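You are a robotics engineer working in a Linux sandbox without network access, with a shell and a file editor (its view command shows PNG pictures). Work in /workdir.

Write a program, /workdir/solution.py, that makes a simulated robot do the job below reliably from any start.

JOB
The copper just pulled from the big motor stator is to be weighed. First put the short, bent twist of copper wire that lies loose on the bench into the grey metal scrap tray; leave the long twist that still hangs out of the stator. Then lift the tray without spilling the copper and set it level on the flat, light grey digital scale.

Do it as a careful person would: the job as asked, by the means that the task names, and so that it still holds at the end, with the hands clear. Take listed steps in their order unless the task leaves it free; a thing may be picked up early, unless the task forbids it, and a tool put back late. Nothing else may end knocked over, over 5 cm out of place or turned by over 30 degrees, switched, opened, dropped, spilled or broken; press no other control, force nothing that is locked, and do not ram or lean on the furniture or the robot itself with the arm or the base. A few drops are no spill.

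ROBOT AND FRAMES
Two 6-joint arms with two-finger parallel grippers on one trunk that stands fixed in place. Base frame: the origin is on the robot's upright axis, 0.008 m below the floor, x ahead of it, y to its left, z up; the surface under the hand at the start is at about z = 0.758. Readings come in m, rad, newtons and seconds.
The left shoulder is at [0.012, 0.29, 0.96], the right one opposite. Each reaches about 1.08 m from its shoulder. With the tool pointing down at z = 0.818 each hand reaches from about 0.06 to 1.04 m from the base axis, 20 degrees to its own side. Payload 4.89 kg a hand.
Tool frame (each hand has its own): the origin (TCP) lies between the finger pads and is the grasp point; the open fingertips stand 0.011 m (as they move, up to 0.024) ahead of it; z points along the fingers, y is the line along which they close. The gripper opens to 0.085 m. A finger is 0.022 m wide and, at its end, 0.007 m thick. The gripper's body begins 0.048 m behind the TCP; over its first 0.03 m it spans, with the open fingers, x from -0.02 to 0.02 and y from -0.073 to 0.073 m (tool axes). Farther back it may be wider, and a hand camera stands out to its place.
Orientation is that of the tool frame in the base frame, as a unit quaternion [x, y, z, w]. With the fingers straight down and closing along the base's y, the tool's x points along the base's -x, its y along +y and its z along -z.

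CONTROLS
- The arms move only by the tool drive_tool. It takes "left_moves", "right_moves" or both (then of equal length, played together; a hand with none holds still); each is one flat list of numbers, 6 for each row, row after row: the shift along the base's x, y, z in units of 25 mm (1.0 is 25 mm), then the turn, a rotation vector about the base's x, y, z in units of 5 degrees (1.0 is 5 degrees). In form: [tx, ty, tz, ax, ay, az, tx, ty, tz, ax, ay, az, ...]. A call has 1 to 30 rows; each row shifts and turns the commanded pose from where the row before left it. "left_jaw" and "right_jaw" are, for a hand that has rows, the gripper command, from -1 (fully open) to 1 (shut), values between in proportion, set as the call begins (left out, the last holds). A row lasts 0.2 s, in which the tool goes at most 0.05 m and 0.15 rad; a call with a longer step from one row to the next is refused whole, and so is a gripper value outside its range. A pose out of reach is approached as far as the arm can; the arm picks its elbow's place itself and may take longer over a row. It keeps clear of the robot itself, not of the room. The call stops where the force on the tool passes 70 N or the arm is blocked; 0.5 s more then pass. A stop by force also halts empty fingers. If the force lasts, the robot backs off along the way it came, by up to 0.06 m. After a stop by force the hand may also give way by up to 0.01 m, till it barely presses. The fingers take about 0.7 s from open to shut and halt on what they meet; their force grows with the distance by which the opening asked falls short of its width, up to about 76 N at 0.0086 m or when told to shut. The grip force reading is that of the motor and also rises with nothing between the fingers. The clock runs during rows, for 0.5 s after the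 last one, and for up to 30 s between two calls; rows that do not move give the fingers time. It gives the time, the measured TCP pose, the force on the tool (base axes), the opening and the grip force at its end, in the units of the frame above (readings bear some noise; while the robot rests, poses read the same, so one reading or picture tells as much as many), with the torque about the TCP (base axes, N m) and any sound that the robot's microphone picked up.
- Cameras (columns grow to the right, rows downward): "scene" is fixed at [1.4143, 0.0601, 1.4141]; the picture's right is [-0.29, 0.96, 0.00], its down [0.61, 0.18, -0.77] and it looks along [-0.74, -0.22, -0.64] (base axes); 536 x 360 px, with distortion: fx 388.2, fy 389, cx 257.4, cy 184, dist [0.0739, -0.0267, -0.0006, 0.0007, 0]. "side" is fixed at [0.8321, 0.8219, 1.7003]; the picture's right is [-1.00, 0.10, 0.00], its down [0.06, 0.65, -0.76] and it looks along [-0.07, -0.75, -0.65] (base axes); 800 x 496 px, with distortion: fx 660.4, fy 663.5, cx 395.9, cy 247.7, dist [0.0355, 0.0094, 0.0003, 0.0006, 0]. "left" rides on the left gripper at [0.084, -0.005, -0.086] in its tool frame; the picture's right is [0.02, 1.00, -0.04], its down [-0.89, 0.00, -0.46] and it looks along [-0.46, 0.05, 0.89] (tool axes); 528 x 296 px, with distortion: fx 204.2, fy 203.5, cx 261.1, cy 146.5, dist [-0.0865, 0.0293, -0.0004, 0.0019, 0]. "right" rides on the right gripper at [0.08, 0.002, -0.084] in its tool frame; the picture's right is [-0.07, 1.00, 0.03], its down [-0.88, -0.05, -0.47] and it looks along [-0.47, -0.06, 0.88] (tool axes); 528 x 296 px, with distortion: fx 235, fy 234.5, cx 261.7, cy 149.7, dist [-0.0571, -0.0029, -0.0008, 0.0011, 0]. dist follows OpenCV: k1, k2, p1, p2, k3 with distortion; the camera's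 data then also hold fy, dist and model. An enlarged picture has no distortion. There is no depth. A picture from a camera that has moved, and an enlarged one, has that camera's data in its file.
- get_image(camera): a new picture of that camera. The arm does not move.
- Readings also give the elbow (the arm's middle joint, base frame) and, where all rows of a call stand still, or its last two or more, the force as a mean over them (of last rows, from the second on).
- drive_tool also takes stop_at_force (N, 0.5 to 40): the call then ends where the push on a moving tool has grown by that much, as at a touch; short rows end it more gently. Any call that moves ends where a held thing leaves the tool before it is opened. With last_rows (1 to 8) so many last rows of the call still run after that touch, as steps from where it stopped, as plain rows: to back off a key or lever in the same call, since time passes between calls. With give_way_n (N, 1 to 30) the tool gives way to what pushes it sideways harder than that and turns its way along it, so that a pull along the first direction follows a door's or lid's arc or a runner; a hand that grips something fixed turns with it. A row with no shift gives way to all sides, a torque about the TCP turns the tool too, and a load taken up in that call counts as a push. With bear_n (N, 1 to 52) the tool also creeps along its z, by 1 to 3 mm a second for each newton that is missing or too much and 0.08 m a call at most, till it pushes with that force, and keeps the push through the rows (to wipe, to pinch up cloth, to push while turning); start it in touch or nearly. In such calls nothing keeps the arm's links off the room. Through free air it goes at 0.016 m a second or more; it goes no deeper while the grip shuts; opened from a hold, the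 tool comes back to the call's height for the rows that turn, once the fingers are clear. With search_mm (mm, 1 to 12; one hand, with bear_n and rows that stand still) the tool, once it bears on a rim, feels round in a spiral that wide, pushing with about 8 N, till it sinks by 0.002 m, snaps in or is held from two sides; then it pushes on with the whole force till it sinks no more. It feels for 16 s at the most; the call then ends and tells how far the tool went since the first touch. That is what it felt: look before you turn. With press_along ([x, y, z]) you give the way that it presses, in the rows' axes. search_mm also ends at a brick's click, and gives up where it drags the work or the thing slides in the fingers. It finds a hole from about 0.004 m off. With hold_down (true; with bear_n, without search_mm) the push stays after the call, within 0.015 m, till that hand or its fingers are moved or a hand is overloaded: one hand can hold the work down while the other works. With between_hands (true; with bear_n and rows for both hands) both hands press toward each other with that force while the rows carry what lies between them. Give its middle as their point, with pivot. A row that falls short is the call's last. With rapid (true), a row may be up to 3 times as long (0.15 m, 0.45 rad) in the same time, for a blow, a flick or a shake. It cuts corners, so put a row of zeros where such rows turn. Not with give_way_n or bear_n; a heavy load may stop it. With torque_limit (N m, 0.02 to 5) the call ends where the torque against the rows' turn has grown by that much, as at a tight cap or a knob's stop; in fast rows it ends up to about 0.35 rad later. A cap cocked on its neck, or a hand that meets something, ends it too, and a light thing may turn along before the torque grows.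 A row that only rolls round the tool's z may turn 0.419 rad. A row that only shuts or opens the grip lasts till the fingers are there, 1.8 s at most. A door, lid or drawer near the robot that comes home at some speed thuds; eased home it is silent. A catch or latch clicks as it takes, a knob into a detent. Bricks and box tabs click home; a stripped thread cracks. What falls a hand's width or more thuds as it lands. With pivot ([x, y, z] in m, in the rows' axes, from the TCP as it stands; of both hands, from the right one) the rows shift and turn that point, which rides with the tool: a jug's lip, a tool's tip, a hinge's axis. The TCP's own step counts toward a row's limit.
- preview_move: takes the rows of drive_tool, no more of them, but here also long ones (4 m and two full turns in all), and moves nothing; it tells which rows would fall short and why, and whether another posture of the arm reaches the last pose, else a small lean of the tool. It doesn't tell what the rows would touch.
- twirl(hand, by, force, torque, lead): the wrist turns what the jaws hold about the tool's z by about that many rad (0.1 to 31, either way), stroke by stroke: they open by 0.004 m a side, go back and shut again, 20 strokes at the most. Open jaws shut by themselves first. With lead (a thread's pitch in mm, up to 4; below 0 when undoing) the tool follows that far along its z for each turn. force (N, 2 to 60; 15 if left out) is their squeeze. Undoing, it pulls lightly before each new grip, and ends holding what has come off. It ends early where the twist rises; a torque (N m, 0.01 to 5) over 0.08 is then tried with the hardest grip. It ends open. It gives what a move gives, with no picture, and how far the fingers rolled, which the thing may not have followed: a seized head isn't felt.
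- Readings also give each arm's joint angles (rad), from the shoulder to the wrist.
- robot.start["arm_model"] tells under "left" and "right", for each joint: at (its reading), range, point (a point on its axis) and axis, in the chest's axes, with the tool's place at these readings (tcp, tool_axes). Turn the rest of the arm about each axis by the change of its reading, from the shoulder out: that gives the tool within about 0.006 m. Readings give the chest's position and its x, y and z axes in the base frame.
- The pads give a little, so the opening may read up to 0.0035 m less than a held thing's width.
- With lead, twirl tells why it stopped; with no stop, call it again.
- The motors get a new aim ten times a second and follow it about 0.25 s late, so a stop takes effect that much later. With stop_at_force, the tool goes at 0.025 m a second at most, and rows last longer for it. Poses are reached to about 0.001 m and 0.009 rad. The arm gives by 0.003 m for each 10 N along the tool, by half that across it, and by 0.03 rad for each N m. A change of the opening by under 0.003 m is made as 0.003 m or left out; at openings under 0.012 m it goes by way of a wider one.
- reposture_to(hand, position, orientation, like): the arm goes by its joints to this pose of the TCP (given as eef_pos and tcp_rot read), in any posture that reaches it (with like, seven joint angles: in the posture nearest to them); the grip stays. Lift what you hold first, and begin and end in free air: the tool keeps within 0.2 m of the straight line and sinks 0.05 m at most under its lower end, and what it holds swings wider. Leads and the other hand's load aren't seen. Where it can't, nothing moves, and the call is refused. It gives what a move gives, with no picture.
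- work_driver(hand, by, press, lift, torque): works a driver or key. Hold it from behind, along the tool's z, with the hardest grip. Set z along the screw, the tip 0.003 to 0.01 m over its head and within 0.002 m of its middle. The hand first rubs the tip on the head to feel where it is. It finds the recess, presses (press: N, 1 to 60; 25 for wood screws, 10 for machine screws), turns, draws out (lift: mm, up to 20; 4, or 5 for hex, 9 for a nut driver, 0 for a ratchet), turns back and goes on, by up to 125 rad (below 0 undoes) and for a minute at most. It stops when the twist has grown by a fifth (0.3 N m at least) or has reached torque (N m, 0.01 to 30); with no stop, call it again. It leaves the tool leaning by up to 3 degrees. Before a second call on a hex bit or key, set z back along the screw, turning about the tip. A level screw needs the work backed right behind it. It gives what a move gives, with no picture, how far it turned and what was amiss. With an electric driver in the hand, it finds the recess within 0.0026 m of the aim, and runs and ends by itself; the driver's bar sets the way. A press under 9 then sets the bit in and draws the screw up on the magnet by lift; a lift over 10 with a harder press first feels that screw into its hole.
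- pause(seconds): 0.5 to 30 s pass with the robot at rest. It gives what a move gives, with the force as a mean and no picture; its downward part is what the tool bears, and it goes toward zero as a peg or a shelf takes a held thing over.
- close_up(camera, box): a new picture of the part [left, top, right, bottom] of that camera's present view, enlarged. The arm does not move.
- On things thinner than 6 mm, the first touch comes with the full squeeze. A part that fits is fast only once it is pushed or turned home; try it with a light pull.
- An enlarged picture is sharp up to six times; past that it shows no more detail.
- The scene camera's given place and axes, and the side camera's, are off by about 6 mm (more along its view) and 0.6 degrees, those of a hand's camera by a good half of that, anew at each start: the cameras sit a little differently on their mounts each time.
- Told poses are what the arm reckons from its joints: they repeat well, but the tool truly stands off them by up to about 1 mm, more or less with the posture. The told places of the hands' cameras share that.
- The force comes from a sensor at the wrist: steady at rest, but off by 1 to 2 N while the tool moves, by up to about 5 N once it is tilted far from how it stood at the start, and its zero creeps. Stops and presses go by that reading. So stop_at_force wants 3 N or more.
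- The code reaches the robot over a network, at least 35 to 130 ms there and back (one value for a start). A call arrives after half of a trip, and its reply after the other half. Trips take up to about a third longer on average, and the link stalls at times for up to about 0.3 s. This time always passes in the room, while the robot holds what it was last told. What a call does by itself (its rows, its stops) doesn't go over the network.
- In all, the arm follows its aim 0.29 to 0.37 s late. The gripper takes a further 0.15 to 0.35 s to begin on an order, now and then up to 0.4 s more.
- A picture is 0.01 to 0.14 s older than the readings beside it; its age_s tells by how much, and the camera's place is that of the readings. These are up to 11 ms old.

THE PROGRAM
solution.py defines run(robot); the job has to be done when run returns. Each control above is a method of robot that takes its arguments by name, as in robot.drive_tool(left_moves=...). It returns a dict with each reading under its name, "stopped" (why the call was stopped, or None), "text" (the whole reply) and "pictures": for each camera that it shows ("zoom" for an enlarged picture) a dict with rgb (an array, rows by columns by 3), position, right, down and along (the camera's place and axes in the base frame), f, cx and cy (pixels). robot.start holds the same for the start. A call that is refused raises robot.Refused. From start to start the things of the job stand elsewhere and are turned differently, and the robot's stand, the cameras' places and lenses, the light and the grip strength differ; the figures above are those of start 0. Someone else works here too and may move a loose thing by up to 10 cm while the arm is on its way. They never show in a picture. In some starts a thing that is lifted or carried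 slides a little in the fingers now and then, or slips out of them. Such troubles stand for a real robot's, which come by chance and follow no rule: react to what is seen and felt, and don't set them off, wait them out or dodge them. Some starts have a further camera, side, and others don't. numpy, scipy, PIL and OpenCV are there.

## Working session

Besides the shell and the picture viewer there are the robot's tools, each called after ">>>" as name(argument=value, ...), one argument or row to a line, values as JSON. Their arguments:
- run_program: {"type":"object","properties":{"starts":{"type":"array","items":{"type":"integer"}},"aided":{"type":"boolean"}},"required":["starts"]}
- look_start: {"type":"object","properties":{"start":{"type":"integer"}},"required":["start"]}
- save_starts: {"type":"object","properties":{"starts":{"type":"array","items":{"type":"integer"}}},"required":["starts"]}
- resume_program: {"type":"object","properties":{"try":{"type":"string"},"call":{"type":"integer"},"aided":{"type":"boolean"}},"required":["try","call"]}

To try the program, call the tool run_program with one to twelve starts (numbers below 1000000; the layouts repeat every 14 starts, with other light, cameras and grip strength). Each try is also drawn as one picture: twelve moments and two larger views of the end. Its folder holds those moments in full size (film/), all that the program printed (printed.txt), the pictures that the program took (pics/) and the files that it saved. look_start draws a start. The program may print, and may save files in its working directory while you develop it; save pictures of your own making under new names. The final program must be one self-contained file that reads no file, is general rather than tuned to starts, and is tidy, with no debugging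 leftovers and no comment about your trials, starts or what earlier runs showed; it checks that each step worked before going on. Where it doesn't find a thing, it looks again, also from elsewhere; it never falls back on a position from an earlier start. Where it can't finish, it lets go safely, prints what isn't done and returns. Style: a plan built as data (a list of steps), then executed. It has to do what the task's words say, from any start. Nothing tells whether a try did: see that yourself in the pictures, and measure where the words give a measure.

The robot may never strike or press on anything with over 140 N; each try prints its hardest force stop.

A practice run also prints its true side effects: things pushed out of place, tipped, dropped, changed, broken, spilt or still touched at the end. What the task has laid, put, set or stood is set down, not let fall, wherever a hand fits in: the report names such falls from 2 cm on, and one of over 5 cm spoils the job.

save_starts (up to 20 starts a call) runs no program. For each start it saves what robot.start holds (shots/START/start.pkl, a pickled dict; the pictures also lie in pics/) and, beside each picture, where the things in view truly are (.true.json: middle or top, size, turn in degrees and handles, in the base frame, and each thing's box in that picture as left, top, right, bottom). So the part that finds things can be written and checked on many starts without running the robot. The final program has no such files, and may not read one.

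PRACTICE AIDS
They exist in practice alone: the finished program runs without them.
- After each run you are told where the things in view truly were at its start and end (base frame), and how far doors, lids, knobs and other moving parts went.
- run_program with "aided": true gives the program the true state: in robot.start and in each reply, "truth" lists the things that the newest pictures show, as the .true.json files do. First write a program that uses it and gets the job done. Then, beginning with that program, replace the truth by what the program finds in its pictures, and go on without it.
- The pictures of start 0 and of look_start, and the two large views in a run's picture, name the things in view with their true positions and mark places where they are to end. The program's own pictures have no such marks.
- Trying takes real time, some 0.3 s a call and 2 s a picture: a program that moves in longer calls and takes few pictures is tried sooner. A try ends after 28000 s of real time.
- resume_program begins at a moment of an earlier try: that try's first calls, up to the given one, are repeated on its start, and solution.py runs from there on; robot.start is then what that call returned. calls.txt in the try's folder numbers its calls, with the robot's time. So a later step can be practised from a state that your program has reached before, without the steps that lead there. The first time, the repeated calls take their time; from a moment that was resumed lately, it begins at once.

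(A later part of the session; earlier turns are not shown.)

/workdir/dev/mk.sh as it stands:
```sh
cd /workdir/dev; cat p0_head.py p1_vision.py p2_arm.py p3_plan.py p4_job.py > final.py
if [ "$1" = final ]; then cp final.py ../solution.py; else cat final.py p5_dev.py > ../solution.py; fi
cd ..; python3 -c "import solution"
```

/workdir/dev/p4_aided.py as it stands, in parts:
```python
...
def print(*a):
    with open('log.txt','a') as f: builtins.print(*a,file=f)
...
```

>>> run_program(
  starts=[200,201,202,203,204,205,206,207,208,209,210,211],
)

```text
start 200: the program ran to its end; ended at 210 s after 144 calls; force stops 0; side effects: none; picture: runs/024_start200/film.png
truly, at the start (base frame, m): pulled copper coil middle [0.913, -0.199, 0.753]; copper scrap tray top [0.969, 0.076, 0.747], turned -130.0 degrees; copper scrap tray middle [0.969, 0.076, 0.772], turned -130.0 degrees; scrap scale pan top [0.648, -0.266, 0.763], turned -46.0 degrees; scrap scale middle [0.635, -0.279, 0.754], turned -46.0 degrees; scrap scale tare button middle [0.612, -0.378, 0.764], slid to -0.0 (shut 0.0, open 0.002); steel bar middle [0.811, -0.254, 0.75], turned -52.0 degrees; flat screwdriver middle [0.664, -0.421, 0.757], turned 24.0 degrees; press lever middle [0.399, -0.516, 0.924], turned to -0.0 degrees (shut 0.0, open 100.0); half drawn copper coil middle [0.89, -0.393, 0.78]; 21 mm shim ring middle [0.657, -0.526, 0.746], turned -163.0 degrees; rubber sealing ring middle [0.547, -0.529, 0.748], turned -130.0 degrees; bolt and nut middle [0.467, -0.518, 0.763], turned -6.0 degrees; burnt copper coil middle [1.104, -0.308, 1.004]; burnt copper coil middle [1.095, -0.384, 0.991]; bolt and nut middle [0.49, -0.548, 0.753], turned -151.0 degrees
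truly, at the end (base frame, m): pulled copper coil middle [0.589, -0.207, 0.774]; copper scrap tray top [0.639, -0.233, 0.765], turned 169.0 degrees; copper scrap tray middle [0.639, -0.233, 0.79], turned 169.0 degrees; scrap scale pan top [0.648, -0.266, 0.763], turned -46.0 degrees; press lever middle [0.399, -0.516, 0.924], turned to -0.0 degrees (shut 0.0, open 100.0)
truly, parts that move: scrap scale tare button slides from 0 (shut) to 2 (open) mm: -0 at the start, -0 to -0 on the way, -0 at the end; press lever turns from 0 (shut) to 100 (open) degrees: -0 at the start, -0 to -0 on the way, -0 at the end
Done: the twist is in the tray, and the tray is level on the scale.

start 201: the program ran to its end; ended at 201 s after 142 calls; force stops 0; side effects: none; picture: runs/024_start201/film.png
truly, at the start (base frame, m): pulled copper coil middle [0.896, -0.39, 0.757]; copper scrap tray top [1.004, -0.131, 0.751], turned -141.0 degrees; copper scrap tray middle [1.004, -0.131, 0.776], turned -141.0 degrees; scrap scale pan top [0.616, -0.393, 0.766], turned -54.0 degrees; press lever middle [0.331, -0.603, 0.927], turned to -0.0 degrees (shut 0.0, open 100.0); scrap scale tare button middle [0.564, -0.498, 0.768], slid to -0.0 (shut 0.0, open 0.002); scrap scale middle [0.601, -0.403, 0.757], turned -54.0 degrees; flat screwdriver middle [0.609, -0.56, 0.76], turned 13.0 degrees; bolt and nut middle [0.397, -0.617, 0.757], turned -167.0 degrees; bolt and nut middle [0.415, -0.652, 0.769], turned -12.0 degrees; rubber sealing ring middle [0.473, -0.643, 0.751], turned -141.0 degrees; 21 mm shim ring middle [0.575, -0.637, 0.75], turned -128.0 degrees; press ram middle [0.245, -0.65, 0.85], slid to -0.0 (shut 0.0, open 0.038); bolt and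 nut middle [0.426, -0.687, 0.757], turned -158.0 degrees; steel bar middle [0.786, -0.425, 0.754], turned -63.0 degrees; terminal block middle [0.47, -0.718, 0.762], turned 177.0 degrees
truly, at the end (base frame, m): pulled copper coil middle [0.608, -0.343, 0.778]; copper scrap tray top [0.612, -0.361, 0.769], turned 165.0 degrees; copper scrap tray middle [0.612, -0.361, 0.794], turned 165.0 degrees; scrap scale pan top [0.616, -0.393, 0.766], turned -54.0 degrees; press lever middle [0.331, -0.603, 0.927], turned to -0.0 degrees (shut 0.0, open 100.0)
truly, parts that move: press lever turns from 0 (shut) to 100 (open) degrees: -0 at the start, -0 to -0 on the way, -0 at the end; scrap scale tare button slides from 0 (shut) to 2 (open) mm: -0 at the start, -0 to -0 on the way, -0 at the end; press ram slides from 0 (shut) to 38 (open) mm: -0 at the start, -0 to -0 on the way, -0 at the end
Done: the twist is in the tray, and the tray is level on the scale.

start 202: the program ran to its end; ended at 214 s after 149 calls; force stops 0; side effects: none; picture: runs/024_start202/film.png
truly, at the start (base frame, m): pulled copper coil middle [0.904, 0.363, 0.753]; copper scrap tray top [0.773, 0.612, 0.746], turned -91.0 degrees; copper scrap tray middle [0.773, 0.612, 0.772], turned -91.0 degrees; scrap scale pan top [0.722, 0.146, 0.762], turned -2.0 degrees; press lever middle [0.709, -0.207, 0.923], turned to -0.0 degrees (shut 0.0, open 100.0); scrap scale middle [0.721, 0.128, 0.753], turned -2.0 degrees; scrap scale tare button middle [0.773, 0.041, 0.763], slid to -0.0 (shut 0.0, open 0.002); press ram middle [0.691, -0.304, 0.846], slid to -0.0 (shut 0.0, open 0.038); flat screwdriver middle [0.854, 0.034, 0.756], turned 63.0 degrees;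 bolt and nut middle [0.762, -0.166, 0.752], turned -117.0 degrees; bolt and nut middle [0.8, -0.175, 0.752], turned -112.0 degrees; rubber sealing ring middle [0.831, -0.124, 0.747], turned -91.0 degrees
truly, at the end (base frame, m): pulled copper coil middle [0.699, 0.18, 0.774]; copper scrap tray top [0.703, 0.173, 0.764], turned -145.0 degrees; copper scrap tray middle [0.703, 0.173, 0.79], turned -145.0 degrees; scrap scale pan top [0.722, 0.146, 0.762], turned -2.0 degrees; press lever middle [0.709, -0.207, 0.923], turned to -0.0 degrees (shut 0.0, open 100.0)
truly, parts that move: press lever turns from 0 (shut) to 100 (open) degrees: -0 at the start, -0 to -0 on the way, -0 at the end; scrap scale tare button slides from 0 (shut) to 2 (open) mm: -0 at the start, -0 to -0 on the way, -0 at the end; press ram slides from 0 (shut) to 38 (open) mm: -0 at the start, -0 to -0 on the way, -0 at the end
Done: the twist is in the tray, and the tray is level on the scale.

start 203: the program ran to its end; ended at 211 s after 155 calls; force stops 0; side effects: none; picture: runs/024_start203/film.png
truly, at the start (base frame, m): pulled copper coil middle [0.892, -0.339, 0.768]; copper scrap tray top [0.966, -0.068, 0.761], turned -134.0 degrees; copper scrap tray middle [0.966, -0.068, 0.787], turned -134.0 degrees; scrap scale pan top [0.604, -0.388, 0.777], turned -45.0 degrees; scrap scale middle [0.592, -0.401, 0.768], turned -45.0 degrees; press lever middle [0.359, -0.622, 0.938], turned to -0.0 degrees (shut 0.0, open 100.0); scrap scale tare button middle [0.569, -0.5, 0.778], slid to -0.0 (shut 0.0, open 0.002); flat screwdriver middle [0.63, -0.544, 0.771], turned 20.0 degrees; bolt and nut middle [0.426, -0.628, 0.767], turned -160.0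 degrees; rubber sealing ring middle [0.505, -0.644, 0.762], turned -134.0 degrees; bolt and nut middle [0.448, -0.66, 0.779], turned 22.0 degrees; steel bar middle [0.787, -0.387, 0.764], turned -56.0 degrees; press ram middle [0.28, -0.68, 0.861], slid to -0.0 (shut 0.0, open 0.038); bolt and nut middle [0.464, -0.693, 0.767], turned -151.0 degrees
truly, at the end (base frame, m): pulled copper coil middle [0.614, -0.331, 0.789]; copper scrap tray top [0.613, -0.357, 0.779], turned 168.0 degrees; copper scrap tray middle [0.613, -0.357, 0.805], turned 168.0 degrees; scrap scale pan top [0.604, -0.388, 0.777], turned -45.0 degrees; press lever middle [0.359, -0.622, 0.938], turned to -0.0 degrees (shut 0.0, open 100.0)
truly, parts that move: press lever turns from 0 (shut) to 100 (open) degrees: -0 at the start, -0 to -0 on the way, -0 at the end; scrap scale tare button slides from 0 (shut) to 2 (open) mm: -0 at the start, -0 to -0 on the way, -0 at the end; press ram slides from 0 (shut) to 38 (open) mm: -0 at the start, -0 to -0 on the way, -0 at the end
Done: the twist is in the tray, and the tray is level on the scale.

start 204: the program ran to its end; ended at 210 s after 153 calls; force stops 0; side effects: none; picture: runs/024_start204/film.png
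truly, at the start (base frame, m): pulled copper coil middle [0.87, -0.448, 0.75]; copper scrap tray top [0.967, -0.184, 0.744], turned -138.0 degrees; copper scrap tray middle [0.967, -0.184, 0.769], turned -138.0 degrees; scrap scale pan top [0.593, -0.459, 0.76], turned -41.0 degrees; scrap scale middle [0.581, -0.473, 0.751], turned -41.0 degrees; scrap scale tare button middle [0.566, -0.574, 0.761], slid to -0.0 (shut 0.0, open 0.002); press lever middle [0.316, -0.686, 0.921], turned to -0.0 degrees (shut 0.0, open 100.0); flat screwdriver middle [0.592, -0.631, 0.753], turned 15.0 degrees; steel bar middle [0.762, -0.488, 0.747], turned -60.0 degrees; rubber sealing ring middle [0.46, -0.72, 0.744], turned -138.0 degrees; bolt and nut middle [0.382, -0.698, 0.75], turned -165.0 degrees; 21 mm shim ring middle [0.577, -0.741, 0.743], turned -100.0 degrees; bolt and nut middle [0.401, -0.731, 0.762], turned 17.0 degrees; half drawn copper coil middle [0.82, -0.637, 0.777]
truly, at the end (base frame, m): pulled copper coil middle [0.599, -0.414, 0.771]; copper scrap tray top [0.596, -0.428, 0.762], turned 175.0 degrees; copper scrap tray middle [0.596, -0.428, 0.787], turned 175.0 degrees; scrap scale pan top [0.593, -0.459, 0.76], turned -41.0 degrees
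truly, parts that move: scrap scale tare button slides from 0 (shut) to 2 (open) mm: -0 at the start, -0 to -0 on the way, -0 at the end; press lever turns from 0 (shut) to 100 (open) degrees: -0 at the start, -0 to -0 on the way, -0 at the end
Done: the twist is in the tray, and the tray is level on the scale.

start 205: the program ran to its end; ended at 353 s after 247 calls; force stops 0; side effects: none; picture: runs/024_start205/film.png
truly, at the start (base frame, m): pulled copper coil middle [0.844, 0.47, 0.767]; copper scrap tray top [0.699, 0.71, 0.761], turned -87.0 degrees; copper scrap tray middle [0.699, 0.71, 0.786], turned -87.0 degrees; scrap scale pan top [0.675, 0.243, 0.776], turned 8.0 degrees; press lever middle [0.682, -0.111, 0.937], turned to -0.0 degrees (shut 0.0, open 100.0)
truly, at the end (base frame, m): pulled copper coil middle [0.638, 0.284, 0.788]; copper scrap tray top [0.654, 0.266, 0.779], turned -135.0 degrees; copper scrap tray middle [0.654, 0.266, 0.804], turned -135.0 degrees; scrap scale pan top [0.675, 0.243, 0.776], turned 8.0 degrees
truly, parts that move: press lever turns from 0 (shut) to 100 (open) degrees: -0 at the start, -0 to -0 on the way, -0 at the end; scrap scale tare button slides from 0 (shut) to 2 (open) mm: -0 at the start, -0 to -0 on the way, -0 at the end
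carry it over the scale: the hand does not bear the tray
lift the tray level: the tray did not come off the bench
Done: the twist is in the tray, and the tray is level on the scale.

start 206: the program ran to its end; ended at 237 s after 149 calls; force stops 0; side effects: none; picture: runs/024_start206/film.png
truly, at the start (base frame, m): pulled copper coil middle [0.389, 0.888, 0.752]; copper scrap tray top [0.123, 0.979, 0.746], turned -47.0 degrees; copper scrap tray middle [0.123, 0.979, 0.771], turned -47.0 degrees; scrap scale pan top [0.411, 0.62, 0.761], turned 30.0 degrees; press ram middle [0.691, 0.256, 0.845], slid to -0.0 (shut 0.0, open 0.038); scrap scale middle [0.42, 0.604, 0.752], turned 30.0 degrees; press lever middle [0.638, 0.339, 0.922], turned to -0.0 degrees (shut 0.0, open 100.0); scrap scale tare button middle [0.511, 0.558, 0.762], slid to -0.0 (shut 0.0, open 0.002); flat screwdriver middle [0.577, 0.613, 0.755], turned 106.0 degrees; steel bar middle [0.431, 0.781, 0.749], turned 31.0 degrees; 21 mm shim ring middle [0.659, 0.581, 0.745], turned -57.0 degrees; bolt and nut middle [0.648, 0.405, 0.751], turned -74.0 degrees
truly, at the end (base frame, m): pulled copper coil middle [0.372, 0.641, 0.773]; copper scrap tray top [0.385, 0.639, 0.764], turned -130.0 degrees; copper scrap tray middle [0.385, 0.639, 0.789], turned -130.0 degrees; scrap scale pan top [0.411, 0.62, 0.761], turned 30.0 degrees; press lever middle [0.638, 0.339, 0.922], turned to -0.0 degrees (shut 0.0, open 100.0)
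truly, parts that move: press ram slides from 0 (shut) to 38 (open) mm: -0 at the start, -0 to -0 on the way, -0 at the end; press lever turns from 0 (shut) to 100 (open) degrees: -0 at the start, -0 to -0 on the way, -0 at the end; scrap scale tare button slides from 0 (shut) to 2 (open) mm: -0 at the start, -0 to -0 on the way, -0 at the end
Done: the twist is in the tray, and the tray is level on the scale.

start 207: the program ran to its end; ended at 225 s after 155 calls; force stops 0; side effects: none; picture: runs/024_start207/film.png
truly, at the start (base frame, m): pulled copper coil middle [0.955, -0.245, 0.755]; copper scrap tray top [1.016, 0.029, 0.749], turned -131.0 degrees; copper scrap tray middle [1.016, 0.029, 0.774], turned -131.0 degrees; scrap scale pan top [0.691, -0.311, 0.764], turned -57.0 degrees; press lever middle [0.438, -0.555, 0.925], turned to -0.0 degrees (shut 0.0, open 100.0); scrap scale tare button middle [0.634, -0.414, 0.765], slid to -0.0 (shut 0.0, open 0.002); scrap scale middle [0.676, -0.321, 0.755], turned -57.0 degrees; flat screwdriver middle [0.704, -0.464, 0.758], turned 23.0 degrees; rubber sealing ring middle [0.585, -0.569, 0.749], turned -131.0 degrees; bolt and nut middle [0.505, -0.557, 0.754], turned -157.0 degrees; 21 mm shim ring middle [0.671, -0.576, 0.748], turned -125.0 degrees; bolt and nut middle [0.528, -0.588, 0.754], turned -152.0 degrees; steel bar middle [0.853, -0.299, 0.752], turned -53.0 degrees; bolt and nut middle [0.546, -0.62, 0.754], turned -148.0 degrees; press ram middle [0.361, -0.617, 0.848], slid to -0.0 (shut 0.0, open 0.038); terminal block middle [0.595, -0.644, 0.76], turned -173.0 degrees
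truly, at the end (base frame, m): pulled copper coil middle [0.626, -0.235, 0.776]; copper scrap tray top [0.69, -0.277, 0.767], turned 160.0 degrees; copper scrap tray middle [0.69, -0.277, 0.792], turned 160.0 degrees; scrap scale pan top [0.691, -0.311, 0.764], turned -57.0 degrees; press lever middle [0.438, -0.555, 0.925], turned to -0.0 degrees (shut 0.0, open 100.0)
truly, parts that move: press lever turns from 0 (shut) to 100 (open) degrees: -0 at the start, -0 to -0 on the way, -0 at the end; scrap scale tare button slides from 0 (shut) to 2 (open) mm: -0 at the start, -0 to -0 on the way, -0 at the end; press ram slides from 0 (shut) to 38 (open) mm: -0 at the start, -0 to -0 on the way, -0 at the end
Done: the twist is in the tray, and the tray is level on the scale.

start 208: the program ran to its end; ended at 207 s after 149 calls; force stops 0; side effects: none; picture: runs/024_start208/film.png
truly, at the start (base frame, m): pulled copper coil middle [0.919, -0.257, 0.767]; copper scrap tray top [0.971, 0.018, 0.76], turned -129.0 degrees; copper scrap tray middle [0.971, 0.018, 0.786], turned -129.0 degrees; scrap scale pan top [0.642, -0.314, 0.776], turned -34.0 degrees; scrap scale middle [0.632, -0.329, 0.767], turned -34.0 degrees; scrap scale tare button middle [0.63, -0.431, 0.777], slid to -0.0 (shut 0.0, open 0.002); flat screwdriver middle [0.674, -0.484, 0.77], turned 25.0 degrees; press lever middle [0.411, -0.583, 0.937], turned to -0.0 degrees (shut 0.0, open 100.0); steel bar middle [0.819, -0.314, 0.763], turned -51.0 degrees; half drawn copper coil middle [0.9, -0.452, 0.794]; 21 mm shim ring middle [0.664, -0.601, 0.76], turned -84.0 degrees; rubber sealing ring middle [0.559, -0.593, 0.761], turned -129.0 degrees; bolt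 and nut middle [0.478, -0.583, 0.766], turned -155.0 degrees; bolt and nut middle [0.502, -0.614, 0.766], turned -151.0 degrees; bolt and nut middle [0.521, -0.645, 0.766], turned -146.0 degrees; hex nut middle [0.618, -0.664, 0.762], turned -112.0 degrees
truly, at the end (base frame, m): pulled copper coil middle [0.605, -0.253, 0.788]; copper scrap tray top [0.649, -0.283, 0.778], turned -180.0 degrees; copper scrap tray middle [0.649, -0.283, 0.804], turned -180.0 degrees; scrap scale pan top [0.642, -0.314, 0.776], turned -34.0 degrees; press lever middle [0.411, -0.583, 0.937], turned to -0.0 degrees (shut 0.0, open 100.0)
truly, parts that move: scrap scale tare button slides from 0 (shut) to 2 (open) mm: -0 at the start, -0 to -0 on the way, -0 at the end; press lever turns from 0 (shut) to 100 (open) degrees: -0 at the start, -0 to -0 on the way, -0 at the end
Done: the twist is in the tray, and the tray is level on the scale.

start 209: the program ran to its end; ended at 201 s after 142 calls; force stops 0; side effects: none; picture: runs/024_start209/film.png
truly, at the start (base frame, m): pulled copper coil middle [0.853, 0.456, 0.749]; copper scrap tray top [0.714, 0.7, 0.743], turned -89.0 degrees; copper scrap tray middle [0.714, 0.7, 0.768], turned -89.0 degrees; scrap scale pan top [0.693, 0.239, 0.759], turned -9.0 degrees; press lever middle [0.676, -0.12, 0.92], turned to -0.0 degrees (shut 0.0, open 100.0); press ram middle [0.661, -0.218, 0.842], slid to -0.0 (shut 0.0, open 0.038); scrap scale tare button middle [0.731, 0.128, 0.76], slid to -0.0 (shut 0.0, open 0.002); scrap scale middle [0.69, 0.222, 0.75], turned -9.0 degrees
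truly, at the end (base frame, m): pulled copper coil middle [0.66, 0.273, 0.77]; copper scrap tray top [0.668, 0.261, 0.761], turned -155.0 degrees; copper scrap tray middle [0.668, 0.261, 0.786], turned -155.0 degrees; scrap scale pan top [0.693, 0.239, 0.759], turned -9.0 degrees
truly, parts that move: press lever turns from 0 (shut) to 100 (open) degrees: -0 at the start, -0 to -0 on the way, -0 at the end; press ram slides from 0 (shut) to 38 (open) mm: -0 at the start, -0 to -0 on the way, -0 at the end; scrap scale tare button slides from 0 (shut) to 2 (open) mm: -0 at the start, -0 to -0 on the way, -0 at the end
Done: the twist is in the tray, and the tray is level on the scale.

start 210: the program ran to its end; ended at 276 s after 180 calls; force stops 0; side effects: none; picture: runs/024_start210/film.png
truly, at the start (base frame, m): pulled copper coil middle [0.865, -0.352, 0.766]; copper scrap tray top [0.955, -0.086, 0.76], turned -137.0 degrees; copper scrap tray middle [0.955, -0.086, 0.785], turned -137.0 degrees; scrap scale pan top [0.585, -0.365, 0.776], turned -46.0 degrees; scrap scale middle [0.572, -0.378, 0.767], turned -46.0 degrees; scrap scale tare button middle [0.549, -0.477, 0.777], slid to -0.0 (shut 0.0, open 0.002); press lever middle [0.316, -0.603, 0.937], turned to -0.0 degrees (shut 0.0, open 100.0); flat screwdriver middle [0.591, -0.542, 0.77], turned 16.0 degrees; steel bar middle [0.758, -0.395, 0.763], turned -59.0 degrees
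truly, at the end (base frame, m): pulled copper coil middle [0.594, -0.316, 0.787]; copper scrap tray top [0.597, -0.336, 0.778], turned 170.0 degrees; copper scrap tray middle [0.597, -0.336, 0.803], turned 170.0 degrees; scrap scale pan top [0.585, -0.365, 0.776], turned -46.0 degrees; press lever middle [0.316, -0.603, 0.937], turned to -0.0 degrees (shut 0.0, open 100.0)
truly, parts that move: scrap scale tare button slides from 0 (shut) to 2 (open) mm: -0 at the start, -0 to -0 on the way, -0 at the end; press lever turns from 0 (shut) to 100 (open) degrees: -0 at the start, -0 to -0 on the way, -0 at the end
lift the tray level: the right hand did not get there (stopped in row 8 (right hand): the held thing left the tool; the commanded pose is now the measured one)
Done: the twist is in the tray, and the tray is level on the scale.

start 211: the program ran to its end; ended at 233 s after 152 calls; force stops 0; side effects: none; picture: runs/024_start211/film.png
truly, at the start (base frame, m): pulled copper coil middle [0.837, -0.394, 0.763]; copper scrap tray top [0.934, -0.131, 0.757], turned -138.0 degrees; copper scrap tray middle [0.934, -0.131, 0.782], turned -138.0 degrees; scrap scale pan top [0.569, -0.419, 0.772], turned -60.0 degrees; scrap scale tare button middle [0.506, -0.519, 0.773], slid to -0.0 (shut 0.0, open 0.002); scrap scale middle [0.553, -0.428, 0.763], turned -60.0 degrees; flat screwdriver middle [0.558, -0.577, 0.766], turned 15.0 degrees; press lever middle [0.282, -0.632, 0.933], turned to -0.0 degrees (shut 0.0, open 100.0); steel bar middle [0.729, -0.434, 0.76], turned -60.0 degrees; half drawn copper coil middle [0.786, -0.582, 0.79]; 21 mm shim ring middle [0.52, -0.693, 0.756], turned -164.0 degrees; rubber sealing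 ring middle [0.426, -0.666, 0.757], turned -138.0 degrees; bolt and nut middle [0.349, -0.643, 0.772], turned -15.0 degrees; bolt and nut middle [0.382, -0.711, 0.782], turned -5.0 degrees; bolt and nut middle [0.367, -0.677, 0.762], turned -160.0 degrees; hex nut middle [0.474, -0.745, 0.758], turned 59.0 degrees
truly, at the end (base frame, m): pulled copper coil middle [0.592, -0.373, 0.784]; copper scrap tray top [0.582, -0.391, 0.775], turned 145.0 degrees; copper scrap tray middle [0.582, -0.391, 0.8], turned 145.0 degrees; scrap scale pan top [0.569, -0.419, 0.772], turned -60.0 degrees; press lever middle [0.282, -0.632, 0.933], turned to -0.0 degrees (shut 0.0, open 100.0)
truly, parts that move: scrap scale tare button slides from 0 (shut) to 2 (open) mm: -0 at the start, -0 to -0 on the way, -0 at the end; press lever turns from 0 (shut) to 100 (open) degrees: -0 at the start, -0 to -0 on the way, -0 at the end
Done: the twist is in the tray, and the tray is level on the scale.
```

View /workdir/runs/024_start205/film.png

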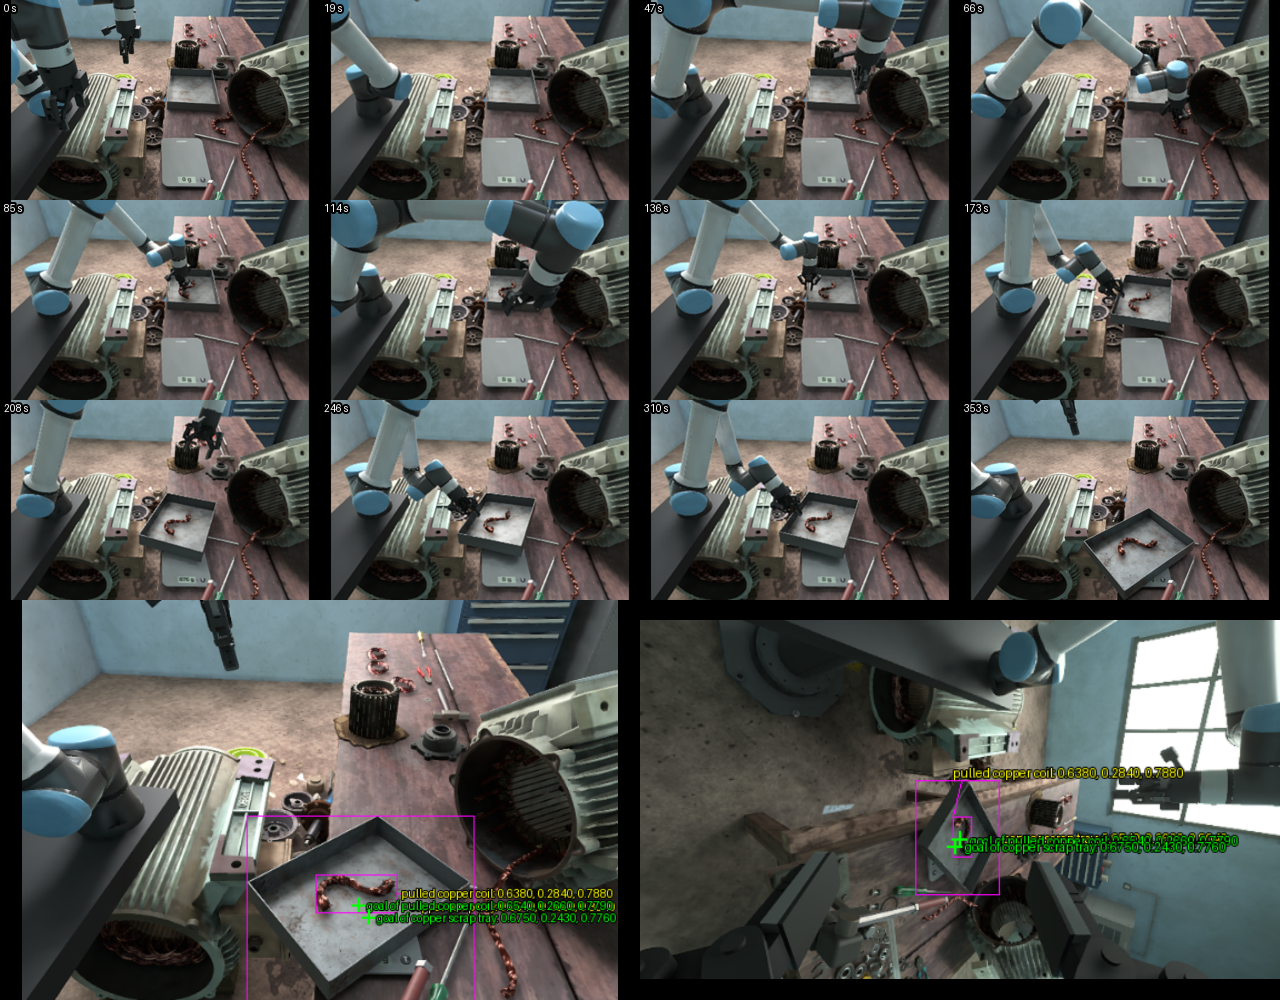

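```bash
cd /workdir; python3 - <<'EOF'
from PIL import Image,ImageDraw
import glob,os
ims=[]
for d in sorted(glob.glob('runs/024_start*')):
    f=sorted(glob.glob(d+'/film/*'))
    if d.endswith('200'): print([os.path.basename(x) for x in f])
    im=Image.open(d+'/film.png').crop((960,400,1280,600)).resize((400,250),Image.LANCZOS); ImageDraw.Draw(im).text((360,2),d[-3:],fill='yellow'); ims.append(im)
S=Image.new('RGB',(1600,750))
for i,im in enumerate(ims): S.paste(im,(400*(i%4),250*(i//4)))
S.save('/tmp/ends.png')
EOF
grep -n -i -E "thud|left the tool" runs/024_start2*/calls.txt | cut -c1-200 | head; sed -n 100,104p runs/024_start205/calls.txt | cut -c1-200
```

```text
['00_0s.png', '01_13s.png', '02_31s.png', '03_44s.png', '04_68s.png', '05_82s.png', '06_104s.png', '07_122s.png', '08_145s.png', '09_166s.png', '10_199s.png', '11_210s.png']
100 163.7 s pause
101 163.8 s close_up
102 163.9 s close_up
103 164.1 s close_up
104 168.0 s drive_tool
```

View /tmp/ends.png

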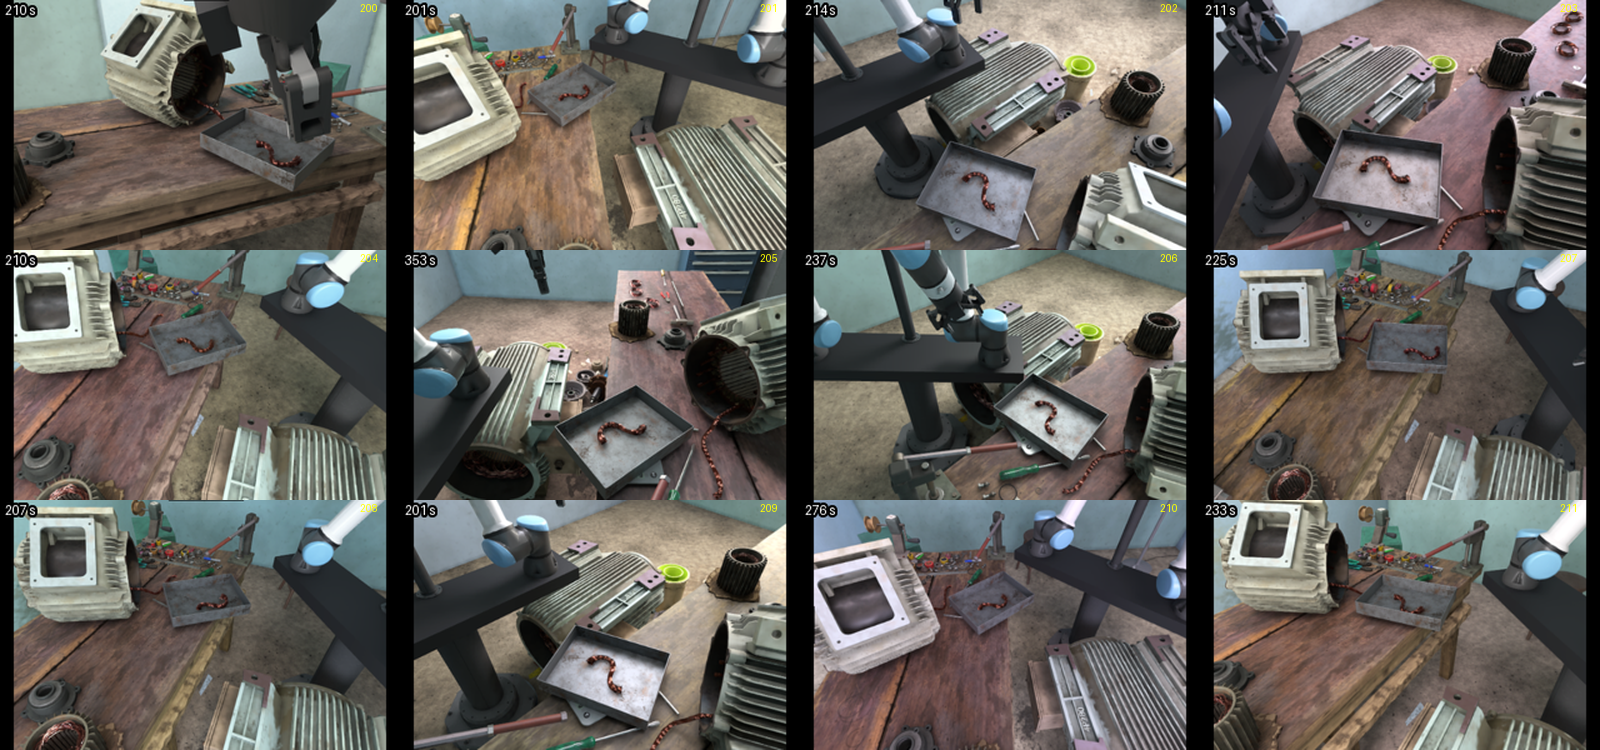

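>>> run_program(
  starts=[212,213,5001,77002,31415,271828,999001,4243,8088,9013],
)

```text
start 212: the program ran to its end; ended at 219 s after 148 calls; force stops 0; side effects: none; picture: runs/025_start212/film.png
truly, at the start (base frame, m): pulled copper coil middle [0.856, -0.408, 0.751]; copper scrap tray top [0.948, -0.143, 0.745], turned -138.0 degrees; copper scrap tray middle [0.948, -0.143, 0.77], turned -138.0 degrees; scrap scale pan top [0.584, -0.433, 0.761], turned -51.0 degrees; press lever middle [0.306, -0.655, 0.922], turned to -0.0 degrees (shut 0.0, open 100.0); scrap scale middle [0.57, -0.444, 0.752], turned -51.0 degrees; scrap scale tare button middle [0.537, -0.541, 0.762], slid to -0.0 (shut 0.0, open 0.002); flat screwdriver middle [0.581, -0.596, 0.755], turned 16.0 degrees; bolt and nut middle [0.372, -0.666, 0.751], turned -164.0 degrees; bolt and nut middle [0.392, -0.699, 0.763], turned 18.0 degrees; rubber sealing ring middle [0.45, -0.687, 0.746], turned -138.0 degrees; press ram middle [0.223, -0.708, 0.845], slid to -0.0 (shut 0.0, open 0.038); steel bar middle [0.749, -0.45, 0.748], turned -60.0 degrees; bolt and nut middle [0.406, -0.733, 0.751], turned -154.0 degrees
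truly, at the end (base frame, m): pulled copper coil middle [0.594, -0.389, 0.772]; copper scrap tray top [0.593, -0.402, 0.763], turned 165.0 degrees; copper scrap tray middle [0.593, -0.402, 0.788], turned 165.0 degrees; scrap scale pan top [0.584, -0.433, 0.761], turned -52.0 degrees; press lever middle [0.306, -0.655, 0.922], turned to -0.0 degrees (shut 0.0, open 100.0)
truly, parts that move: press lever turns from 0 (shut) to 100 (open) degrees: -0 at the start, -0 to -0 on the way, -0 at the end; scrap scale tare button slides from 0 (shut) to 2 (open) mm: -0 at the start, -0 to -0 on the way, -0 at the end; press ram slides from 0 (shut) to 38 (open) mm: -0 at the start, -0 to -0 on the way, -0 at the end
Done: the twist is in the tray, and the tray is level on the scale.

start 213: the program ran to its end; ended at 221 s after 150 calls; force stops 0; side effects: none; picture: runs/025_start213/film.png
truly, at the start (base frame, m): pulled copper coil middle [0.444, -0.881, 0.76]; copper scrap tray top [0.69, -0.746, 0.753], turned -180.0 degrees; copper scrap tray middle [0.69, -0.746, 0.779], turned -180.0 degrees; scrap scale pan top [0.208, -0.718, 0.769], turned -104.0 degrees
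truly, at the end (base frame, m): pulled copper coil middle [0.243, -0.708, 0.781]; copper scrap tray top [0.239, -0.714, 0.771], turned 110.0 degrees; copper scrap tray middle [0.239, -0.714, 0.797], turned 110.0 degrees; scrap scale pan top [0.208, -0.718, 0.769], turned -104.0 degrees
truly, parts that move: press lever turns from 0 (shut) to 100 (open) degrees: -0 at the start, -0 to -0 on the way, -0 at the end; scrap scale tare button slides from 0 (shut) to 2 (open) mm: -0 at the start, -0 to -0 on the way, -0 at the end
Done: the twist is in the tray, and the tray is level on the scale.

start 5001: the program ran to its end; ended at 230 s after 145 calls; force stops 0; side effects: none; picture: runs/025_start5001/film.png
truly, at the start (base frame, m): pulled copper coil middle [0.444, -0.881, 0.76]; copper scrap tray top [0.69, -0.746, 0.753], turned -180.0 degrees; copper scrap tray middle [0.69, -0.746, 0.779], turned -180.0 degrees; scrap scale pan top [0.208, -0.718, 0.769], turned -104.0 degrees
truly, at the end (base frame, m): pulled copper coil middle [0.258, -0.714, 0.781]; copper scrap tray top [0.241, -0.719, 0.771], turned 105.0 degrees; copper scrap tray middle [0.241, -0.719, 0.797], turned 105.0 degrees; scrap scale pan top [0.208, -0.718, 0.769], turned -104.0 degrees
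truly, parts that move: press lever turns from 0 (shut) to 100 (open) degrees: -0 at the start, -0 to -0 on the way, -0 at the end; scrap scale tare button slides from 0 (shut) to 2 (open) mm: -0 at the start, -0 to -0 on the way, -0 at the end
Done: the twist is in the tray, and the tray is level on the scale.

start 77002: the program ran to its end; ended at 215 s after 149 calls; force stops 0; side effects: none; picture: runs/025_start77002/film.png
truly, at the start (base frame, m): pulled copper coil middle [0.856, -0.408, 0.751]; copper scrap tray top [0.948, -0.143, 0.745], turned -138.0 degrees; copper scrap tray middle [0.948, -0.143, 0.77], turned -138.0 degrees; scrap scale pan top [0.584, -0.433, 0.761], turned -51.0 degrees; press lever middle [0.306, -0.655, 0.922], turned to -0.0 degrees (shut 0.0, open 100.0); scrap scale middle [0.57, -0.444, 0.752], turned -51.0 degrees; scrap scale tare button middle [0.537, -0.541, 0.762], slid to -0.0 (shut 0.0, open 0.002); flat screwdriver middle [0.581, -0.596, 0.755], turned 16.0 degrees; bolt and nut middle [0.372, -0.666, 0.751], turned -164.0 degrees; bolt and nut middle [0.392, -0.699, 0.763], turned 18.0 degrees; rubber sealing ring middle [0.45, -0.687, 0.746], turned -138.0 degrees; press ram middle [0.223, -0.708, 0.845], slid to -0.0 (shut 0.0, open 0.038); bolt and nut middle [0.406, -0.733, 0.751], turned -154.0 degrees; 21 mm shim ring middle [0.527, -0.713, 0.744], turned -93.0 degrees; steel bar middle [0.749, -0.45, 0.748], turned -60.0 degrees; terminal block middle [0.451, -0.762, 0.757], turned -180.0 degrees
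truly, at the end (base frame, m): pulled copper coil middle [0.592, -0.387, 0.772]; copper scrap tray top [0.588, -0.401, 0.763], turned 170.0 degrees; copper scrap tray middle [0.588, -0.401, 0.788], turned 170.0 degrees; scrap scale pan top [0.584, -0.433, 0.761], turned -52.0 degrees; press lever middle [0.306, -0.655, 0.922], turned to -0.0 degrees (shut 0.0, open 100.0)
truly, parts that move: press lever turns from 0 (shut) to 100 (open) degrees: -0 at the start, -0 to -0 on the way, -0 at the end; scrap scale tare button slides from 0 (shut) to 2 (open) mm: -0 at the start, -0 to -0 on the way, -0 at the end; press ram slides from 0 (shut) to 38 (open) mm: -0 at the start, -0 to -0 on the way, -0 at the end
Done: the twist is in the tray, and the tray is level on the scale.

start 31415: the program ran to its end; ended at 215 s after 148 calls; force stops 0; side effects: none; picture: runs/025_start31415/film.png
truly, at the start (base frame, m): pulled copper coil middle [0.853, 0.456, 0.749]; copper scrap tray top [0.714, 0.7, 0.743], turned -89.0 degrees; copper scrap tray middle [0.714, 0.7, 0.768], turned -89.0 degrees; scrap scale pan top [0.693, 0.239, 0.759], turned -9.0 degrees; press lever middle [0.676, -0.12, 0.92], turned to -0.0 degrees (shut 0.0, open 100.0); press ram middle [0.661, -0.218, 0.842], slid to -0.0 (shut 0.0, open 0.038); scrap scale tare button middle [0.731, 0.128, 0.76], slid to -0.0 (shut 0.0, open 0.002); bolt and nut middle [0.728, -0.077, 0.749], turned -115.0 degrees; flat screwdriver middle [0.813, 0.126, 0.752], turned 65.0 degrees; scrap scale middle [0.69, 0.222, 0.75], turned -9.0 degrees; bolt and nut middle [0.766, -0.085, 0.749], turned -110.0 degrees; rubber sealing ring middle [0.795, -0.033, 0.743], turned -89.0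 degrees; bolt and nut middle [0.801, -0.097, 0.749], turned -106.0 degrees; marker pen middle [0.799, -0.137, 0.748], turned -173.0 degrees
truly, at the end (base frame, m): pulled copper coil middle [0.672, 0.277, 0.77]; copper scrap tray top [0.675, 0.266, 0.761], turned -150.0 degrees; copper scrap tray middle [0.675, 0.266, 0.786], turned -150.0 degrees; scrap scale pan top [0.693, 0.239, 0.759], turned -9.0 degrees
truly, parts that move: press lever turns from 0 (shut) to 100 (open) degrees: -0 at the start, -0 to -0 on the way, -0 at the end; press ram slides from 0 (shut) to 38 (open) mm: -0 at the start, -0 to -0 on the way, -0 at the end; scrap scale tare button slides from 0 (shut) to 2 (open) mm: -0 at the start, -0 to -0 on the way, -0 at the end
Done: the twist is in the tray, and the tray is level on the scale.

start 271828: the program ran to its end; ended at 222 s after 154 calls; force stops 0; side effects: none; picture: runs/025_start271828/film.png
truly, at the start (base frame, m): pulled copper coil middle [0.913, -0.199, 0.753]; copper scrap tray top [0.969, 0.076, 0.747], turned -130.0 degrees; copper scrap tray middle [0.969, 0.076, 0.772], turned -130.0 degrees; scrap scale pan top [0.648, -0.266, 0.763], turned -46.0 degrees; press lever middle [0.399, -0.516, 0.924], turned to -0.0 degrees (shut 0.0, open 100.0); scrap scale tare button middle [0.612, -0.378, 0.764], slid to -0.0 (shut 0.0, open 0.002); scrap scale middle [0.635, -0.279, 0.754], turned -46.0 degrees; flat screwdriver middle [0.664, -0.421, 0.757], turned 24.0 degrees; bolt and nut middle [0.467, -0.518, 0.763], turned -6.0 degrees; rubber sealing ring middle [0.547, -0.529, 0.748], turned -130.0 degrees; bolt and nut middle [0.49, -0.548, 0.753], turned -151.0 degrees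; 21 mm shim ring middle [0.657, -0.526, 0.746], turned -163.0 degrees; bolt and nut middle [0.509, -0.58, 0.753], turned -147.0 degrees; terminal block middle [0.556, -0.596, 0.766], turned -172.0 degrees; press ram middle [0.324, -0.579, 0.847], slid to -0.0 (shut 0.0, open 0.038); steel bar middle [0.811, -0.254, 0.75], turned -52.0 degrees
truly, at the end (base frame, m): pulled copper coil middle [0.584, -0.191, 0.774]; copper scrap tray top [0.641, -0.232, 0.765], turned 165.0 degrees; copper scrap tray middle [0.641, -0.232, 0.79], turned 165.0 degrees; scrap scale pan top [0.648, -0.266, 0.763], turned -46.0 degrees; press lever middle [0.399, -0.516, 0.924], turned to -0.0 degrees (shut 0.0, open 100.0)
truly, parts that move: press lever turns from 0 (shut) to 100 (open) degrees: -0 at the start, -0 to -0 on the way, -0 at the end; scrap scale tare button slides from 0 (shut) to 2 (open) mm: -0 at the start, -0 to -0 on the way, -0 at the end; press ram slides from 0 (shut) to 38 (open) mm: -0 at the start, -0 to -0 on the way, -0 at the end
Done: the twist is in the tray, and the tray is level on the scale.

start 999001: the program ran to its end; ended at 248 s after 155 calls; force stops 0; side effects: none; picture: runs/025_start999001/film.png
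truly, at the start (base frame, m): pulled copper coil middle [0.444, -0.881, 0.76]; copper scrap tray top [0.69, -0.746, 0.753], turned -180.0 degrees; copper scrap tray middle [0.69, -0.746, 0.779], turned -180.0 degrees; scrap scale pan top [0.208, -0.718, 0.769], turned -104.0 degrees; scrap scale middle [0.19, -0.713, 0.76], turned -104.0 degrees
truly, at the end (base frame, m): pulled copper coil middle [0.263, -0.712, 0.781]; copper scrap tray top [0.248, -0.721, 0.771], turned 115.0 degrees; copper scrap tray middle [0.248, -0.721, 0.797], turned 115.0 degrees; scrap scale pan top [0.208, -0.718, 0.769], turned -104.0 degrees
truly, parts that move: scrap scale tare button slides from 0 (shut) to 2 (open) mm: -0 at the start, -0 to -0 on the way, -0 at the end; press lever turns from 0 (shut) to 100 (open) degrees: -0 at the start, -0 to -0 on the way, -0 at the end; press ram slides from 0 (shut) to 38 (open) mm: -0 at the start, -0 to -0 on the way, -0 at the end
Done: the twist is in the tray, and the tray is level on the scale.

start 4243: the program ran to its end; ended at 551 s after 373 calls; force stops 0; side effects: none; picture: runs/025_start4243/film.png
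truly, at the start (base frame, m): pulled copper coil middle [0.837, -0.394, 0.763]; copper scrap tray top [0.934, -0.131, 0.757], turned -138.0 degrees; copper scrap tray middle [0.934, -0.131, 0.782], turned -138.0 degrees; scrap scale pan top [0.569, -0.419, 0.772], turned -60.0 degrees; press lever middle [0.282, -0.632, 0.933], turned to -0.0 degrees (shut 0.0, open 100.0); scrap scale tare button middle [0.506, -0.519, 0.773], slid to -0.0 (shut 0.0, open 0.002); scrap scale middle [0.553, -0.428, 0.763], turned -60.0 degrees; flat screwdriver middle [0.558, -0.577, 0.766], turned 15.0 degrees; bolt and nut middle [0.349, -0.643, 0.772], turned -15.0 degrees; rubber sealing ring middle [0.426, -0.666, 0.757], turned -138.0 degrees; 21 mm shim ring middle [0.52, -0.693, 0.756], turned -164.0 degrees; bolt and nut middle [0.382, -0.711, 0.782], turned -5.0 degrees; bolt and nut middle [0.367, -0.677, 0.762], turned -160.0 degrees; steel bar middle [0.729, -0.434, 0.76], turned -60.0 degrees; hex nut middle [0.474, -0.745, 0.758], turned 59.0 degrees; terminal block middle [0.426, -0.741, 0.768], turned 180.0 degrees
truly, at the end (base frame, m): pulled copper coil middle [0.593, -0.372, 0.784]; copper scrap tray top [0.589, -0.396, 0.775], turned 155.0 degrees; copper scrap tray middle [0.589, -0.396, 0.8], turned 155.0 degrees; scrap scale pan top [0.569, -0.419, 0.772], turned -60.0 degrees; press lever middle [0.282, -0.632, 0.933], turned to -0.0 degrees (shut 0.0, open 100.0)
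truly, parts that move: press lever turns from 0 (shut) to 100 (open) degrees: -0 at the start, -0 to -0 on the way, -0 at the end; scrap scale tare button slides from 0 (shut) to 2 (open) mm: -0 at the start, -0 to -0 on the way, -0 at the end
lift the tray level: the tray did not come off the bench
lift the tray level: the tray did not come off the bench
lift the tray level: the tray did not come off the bench
lift the tray level: the tray did not come off the bench
carry it over the scale: the hand does not bear the tray
Done: the twist is in the tray, and the tray is level on the scale.

start 8088: the program ran to its end; ended at 903 s after 644 calls; force stops 0; side effects: none; picture: runs/025_start8088/film.png
truly, at the start (base frame, m): pulled copper coil middle [0.389, 0.888, 0.752]; copper scrap tray top [0.123, 0.979, 0.746], turned -47.0 degrees; copper scrap tray middle [0.123, 0.979, 0.771], turned -47.0 degrees; scrap scale pan top [0.411, 0.62, 0.761], turned 30.0 degrees; press lever middle [0.638, 0.339, 0.922], turned to -0.0 degrees (shut 0.0, open 100.0); scrap scale tare button middle [0.511, 0.558, 0.762], slid to -0.0 (shut 0.0, open 0.002); press ram middle [0.691, 0.256, 0.845], slid to -0.0 (shut 0.0, open 0.038); scrap scale middle [0.42, 0.604, 0.752], turned 30.0 degrees; flat screwdriver middle [0.577, 0.613, 0.755], turned 106.0 degrees; 21 mm shim ring middle [0.659, 0.581, 0.745], turned -57.0 degrees; rubber sealing ring middle [0.669, 0.483, 0.746], turned -47.0 degrees; bolt and nut middle [0.648, 0.405, 0.751], turned -74.0 degrees; bolt and nut middle [0.681, 0.425, 0.751], turned -69.0 degrees; steel bar middle [0.431, 0.781, 0.749], turned 31.0 degrees; bolt and nut middle [0.715, 0.439, 0.751], turned -64.0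 degrees; hex nut middle [0.747, 0.532, 0.747], turned -30.0 degrees
truly, at the end (base frame, m): pulled copper coil middle [0.284, 0.737, 0.767]; copper scrap tray top [0.316, 0.727, 0.76], turned -77.0 degrees; copper scrap tray middle [0.315, 0.728, 0.785], turned -77.0 degrees; scrap scale pan top [0.411, 0.62, 0.761], turned 30.0 degrees; scrap scale middle [0.42, 0.604, 0.752], turned 30.0 degrees; steel bar middle [0.431, 0.781, 0.749], turned 31.0 degrees; scrap scale tare button middle [0.511, 0.557, 0.762], slid to -0.0 (shut 0.0, open 0.002); half drawn copper coil middle [0.578, 0.841, 0.779]
truly, parts that move: press lever turns from 0 (shut) to 100 (open) degrees: -0 at the start, -0 to -0 on the way, -0 at the end; scrap scale tare button slides from 0 (shut) to 2 (open) mm: -0 at the start, -0 to -0 on the way, -0 at the end; press ram slides from 0 (shut) to 38 (open) mm: -0 at the start, -0 to -0 on the way, -0 at the end
lift the tray level: the left hand did not get there (stopped in row 9 (left hand): the held thing left the tool; the commanded pose is now the measured one)
lift the tray level: the left hand did not get there (stopped in row 8 (left hand): the held thing left the tool; the commanded pose is now the measured one)
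carry it over the scale: the hand does not bear the tray
carry it over the scale: the hand does not bear the tray
lift the tray level: the tray did not come off the bench
lift the tray level: the tray did not come off the bench
lift the tray level: the tray did not come off the bench
lift the tray level: the tray did not come off the bench
carry it over the scale: the hand does not bear the tray
carry it over the scale: the tray has slipped in the fingers
lift the tray level: the tray did not come off the bench
lift the tray level: the tray did not come off the bench
Not done: lift the tray level; carry it over the scale; set it down; see it level on the scale; take the hand away

start 9013: the program ran to its end; ended at 214 s after 146 calls; force stops 0; side effects: none; picture: runs/025_start9013/film.png
truly, at the start (base frame, m): pulled copper coil middle [0.955, -0.245, 0.755]; copper scrap tray top [1.016, 0.029, 0.749], turned -131.0 degrees; copper scrap tray middle [1.016, 0.029, 0.774], turned -131.0 degrees; scrap scale pan top [0.691, -0.311, 0.764], turned -57.0 degrees; scrap scale middle [0.676, -0.321, 0.755], turned -57.0 degrees; scrap scale tare button middle [0.634, -0.414, 0.765], slid to -0.0 (shut 0.0, open 0.002); press lever middle [0.438, -0.555, 0.925], turned to -0.0 degrees (shut 0.0, open 100.0); flat screwdriver middle [0.704, -0.464, 0.758], turned 23.0 degrees; bolt and nut middle [0.505, -0.557, 0.754], turned -157.0 degrees; steel bar middle [0.853, -0.299, 0.752], turned -53.0 degrees; rubber sealing ring middle [0.585, -0.569, 0.749], turned -131.0 degrees; bolt and nut middle [0.528, -0.588, 0.754], turned -152.0 degrees; 21 mm shim ring middle [0.671, -0.576, 0.748], turned -125.0 degrees; press ram middle [0.361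, -0.617, 0.848], slid to -0.0 (shut 0.0, open 0.038); bolt and nut middle [0.546, -0.62, 0.754], turned -148.0 degrees
truly, at the end (base frame, m): pulled copper coil middle [0.633, -0.234, 0.776]; copper scrap tray top [0.69, -0.277, 0.767], turned 160.0 degrees; copper scrap tray middle [0.69, -0.277, 0.792], turned 160.0 degrees; scrap scale pan top [0.691, -0.311, 0.764], turned -57.0 degrees; press lever middle [0.438, -0.555, 0.925], turned to -0.0 degrees (shut 0.0, open 100.0)
truly, parts that move: scrap scale tare button slides from 0 (shut) to 2 (open) mm: -0 at the start, -0 to -0 on the way, -0 at the end; press lever turns from 0 (shut) to 100 (open) degrees: -0 at the start, -0 to -0 on the way, -0 at the end; press ram slides from 0 (shut) to 38 (open) mm: -0 at the start, -0 to -0 on the way, -0 at the end
Done: the twist is in the tray, and the tray is level on the scale.
```

```bash
cd /workdir/dev; mkdir -p bak3; cp p?_*.py final.py bak3/; sh mk.sh
```

```text
(no output)
```

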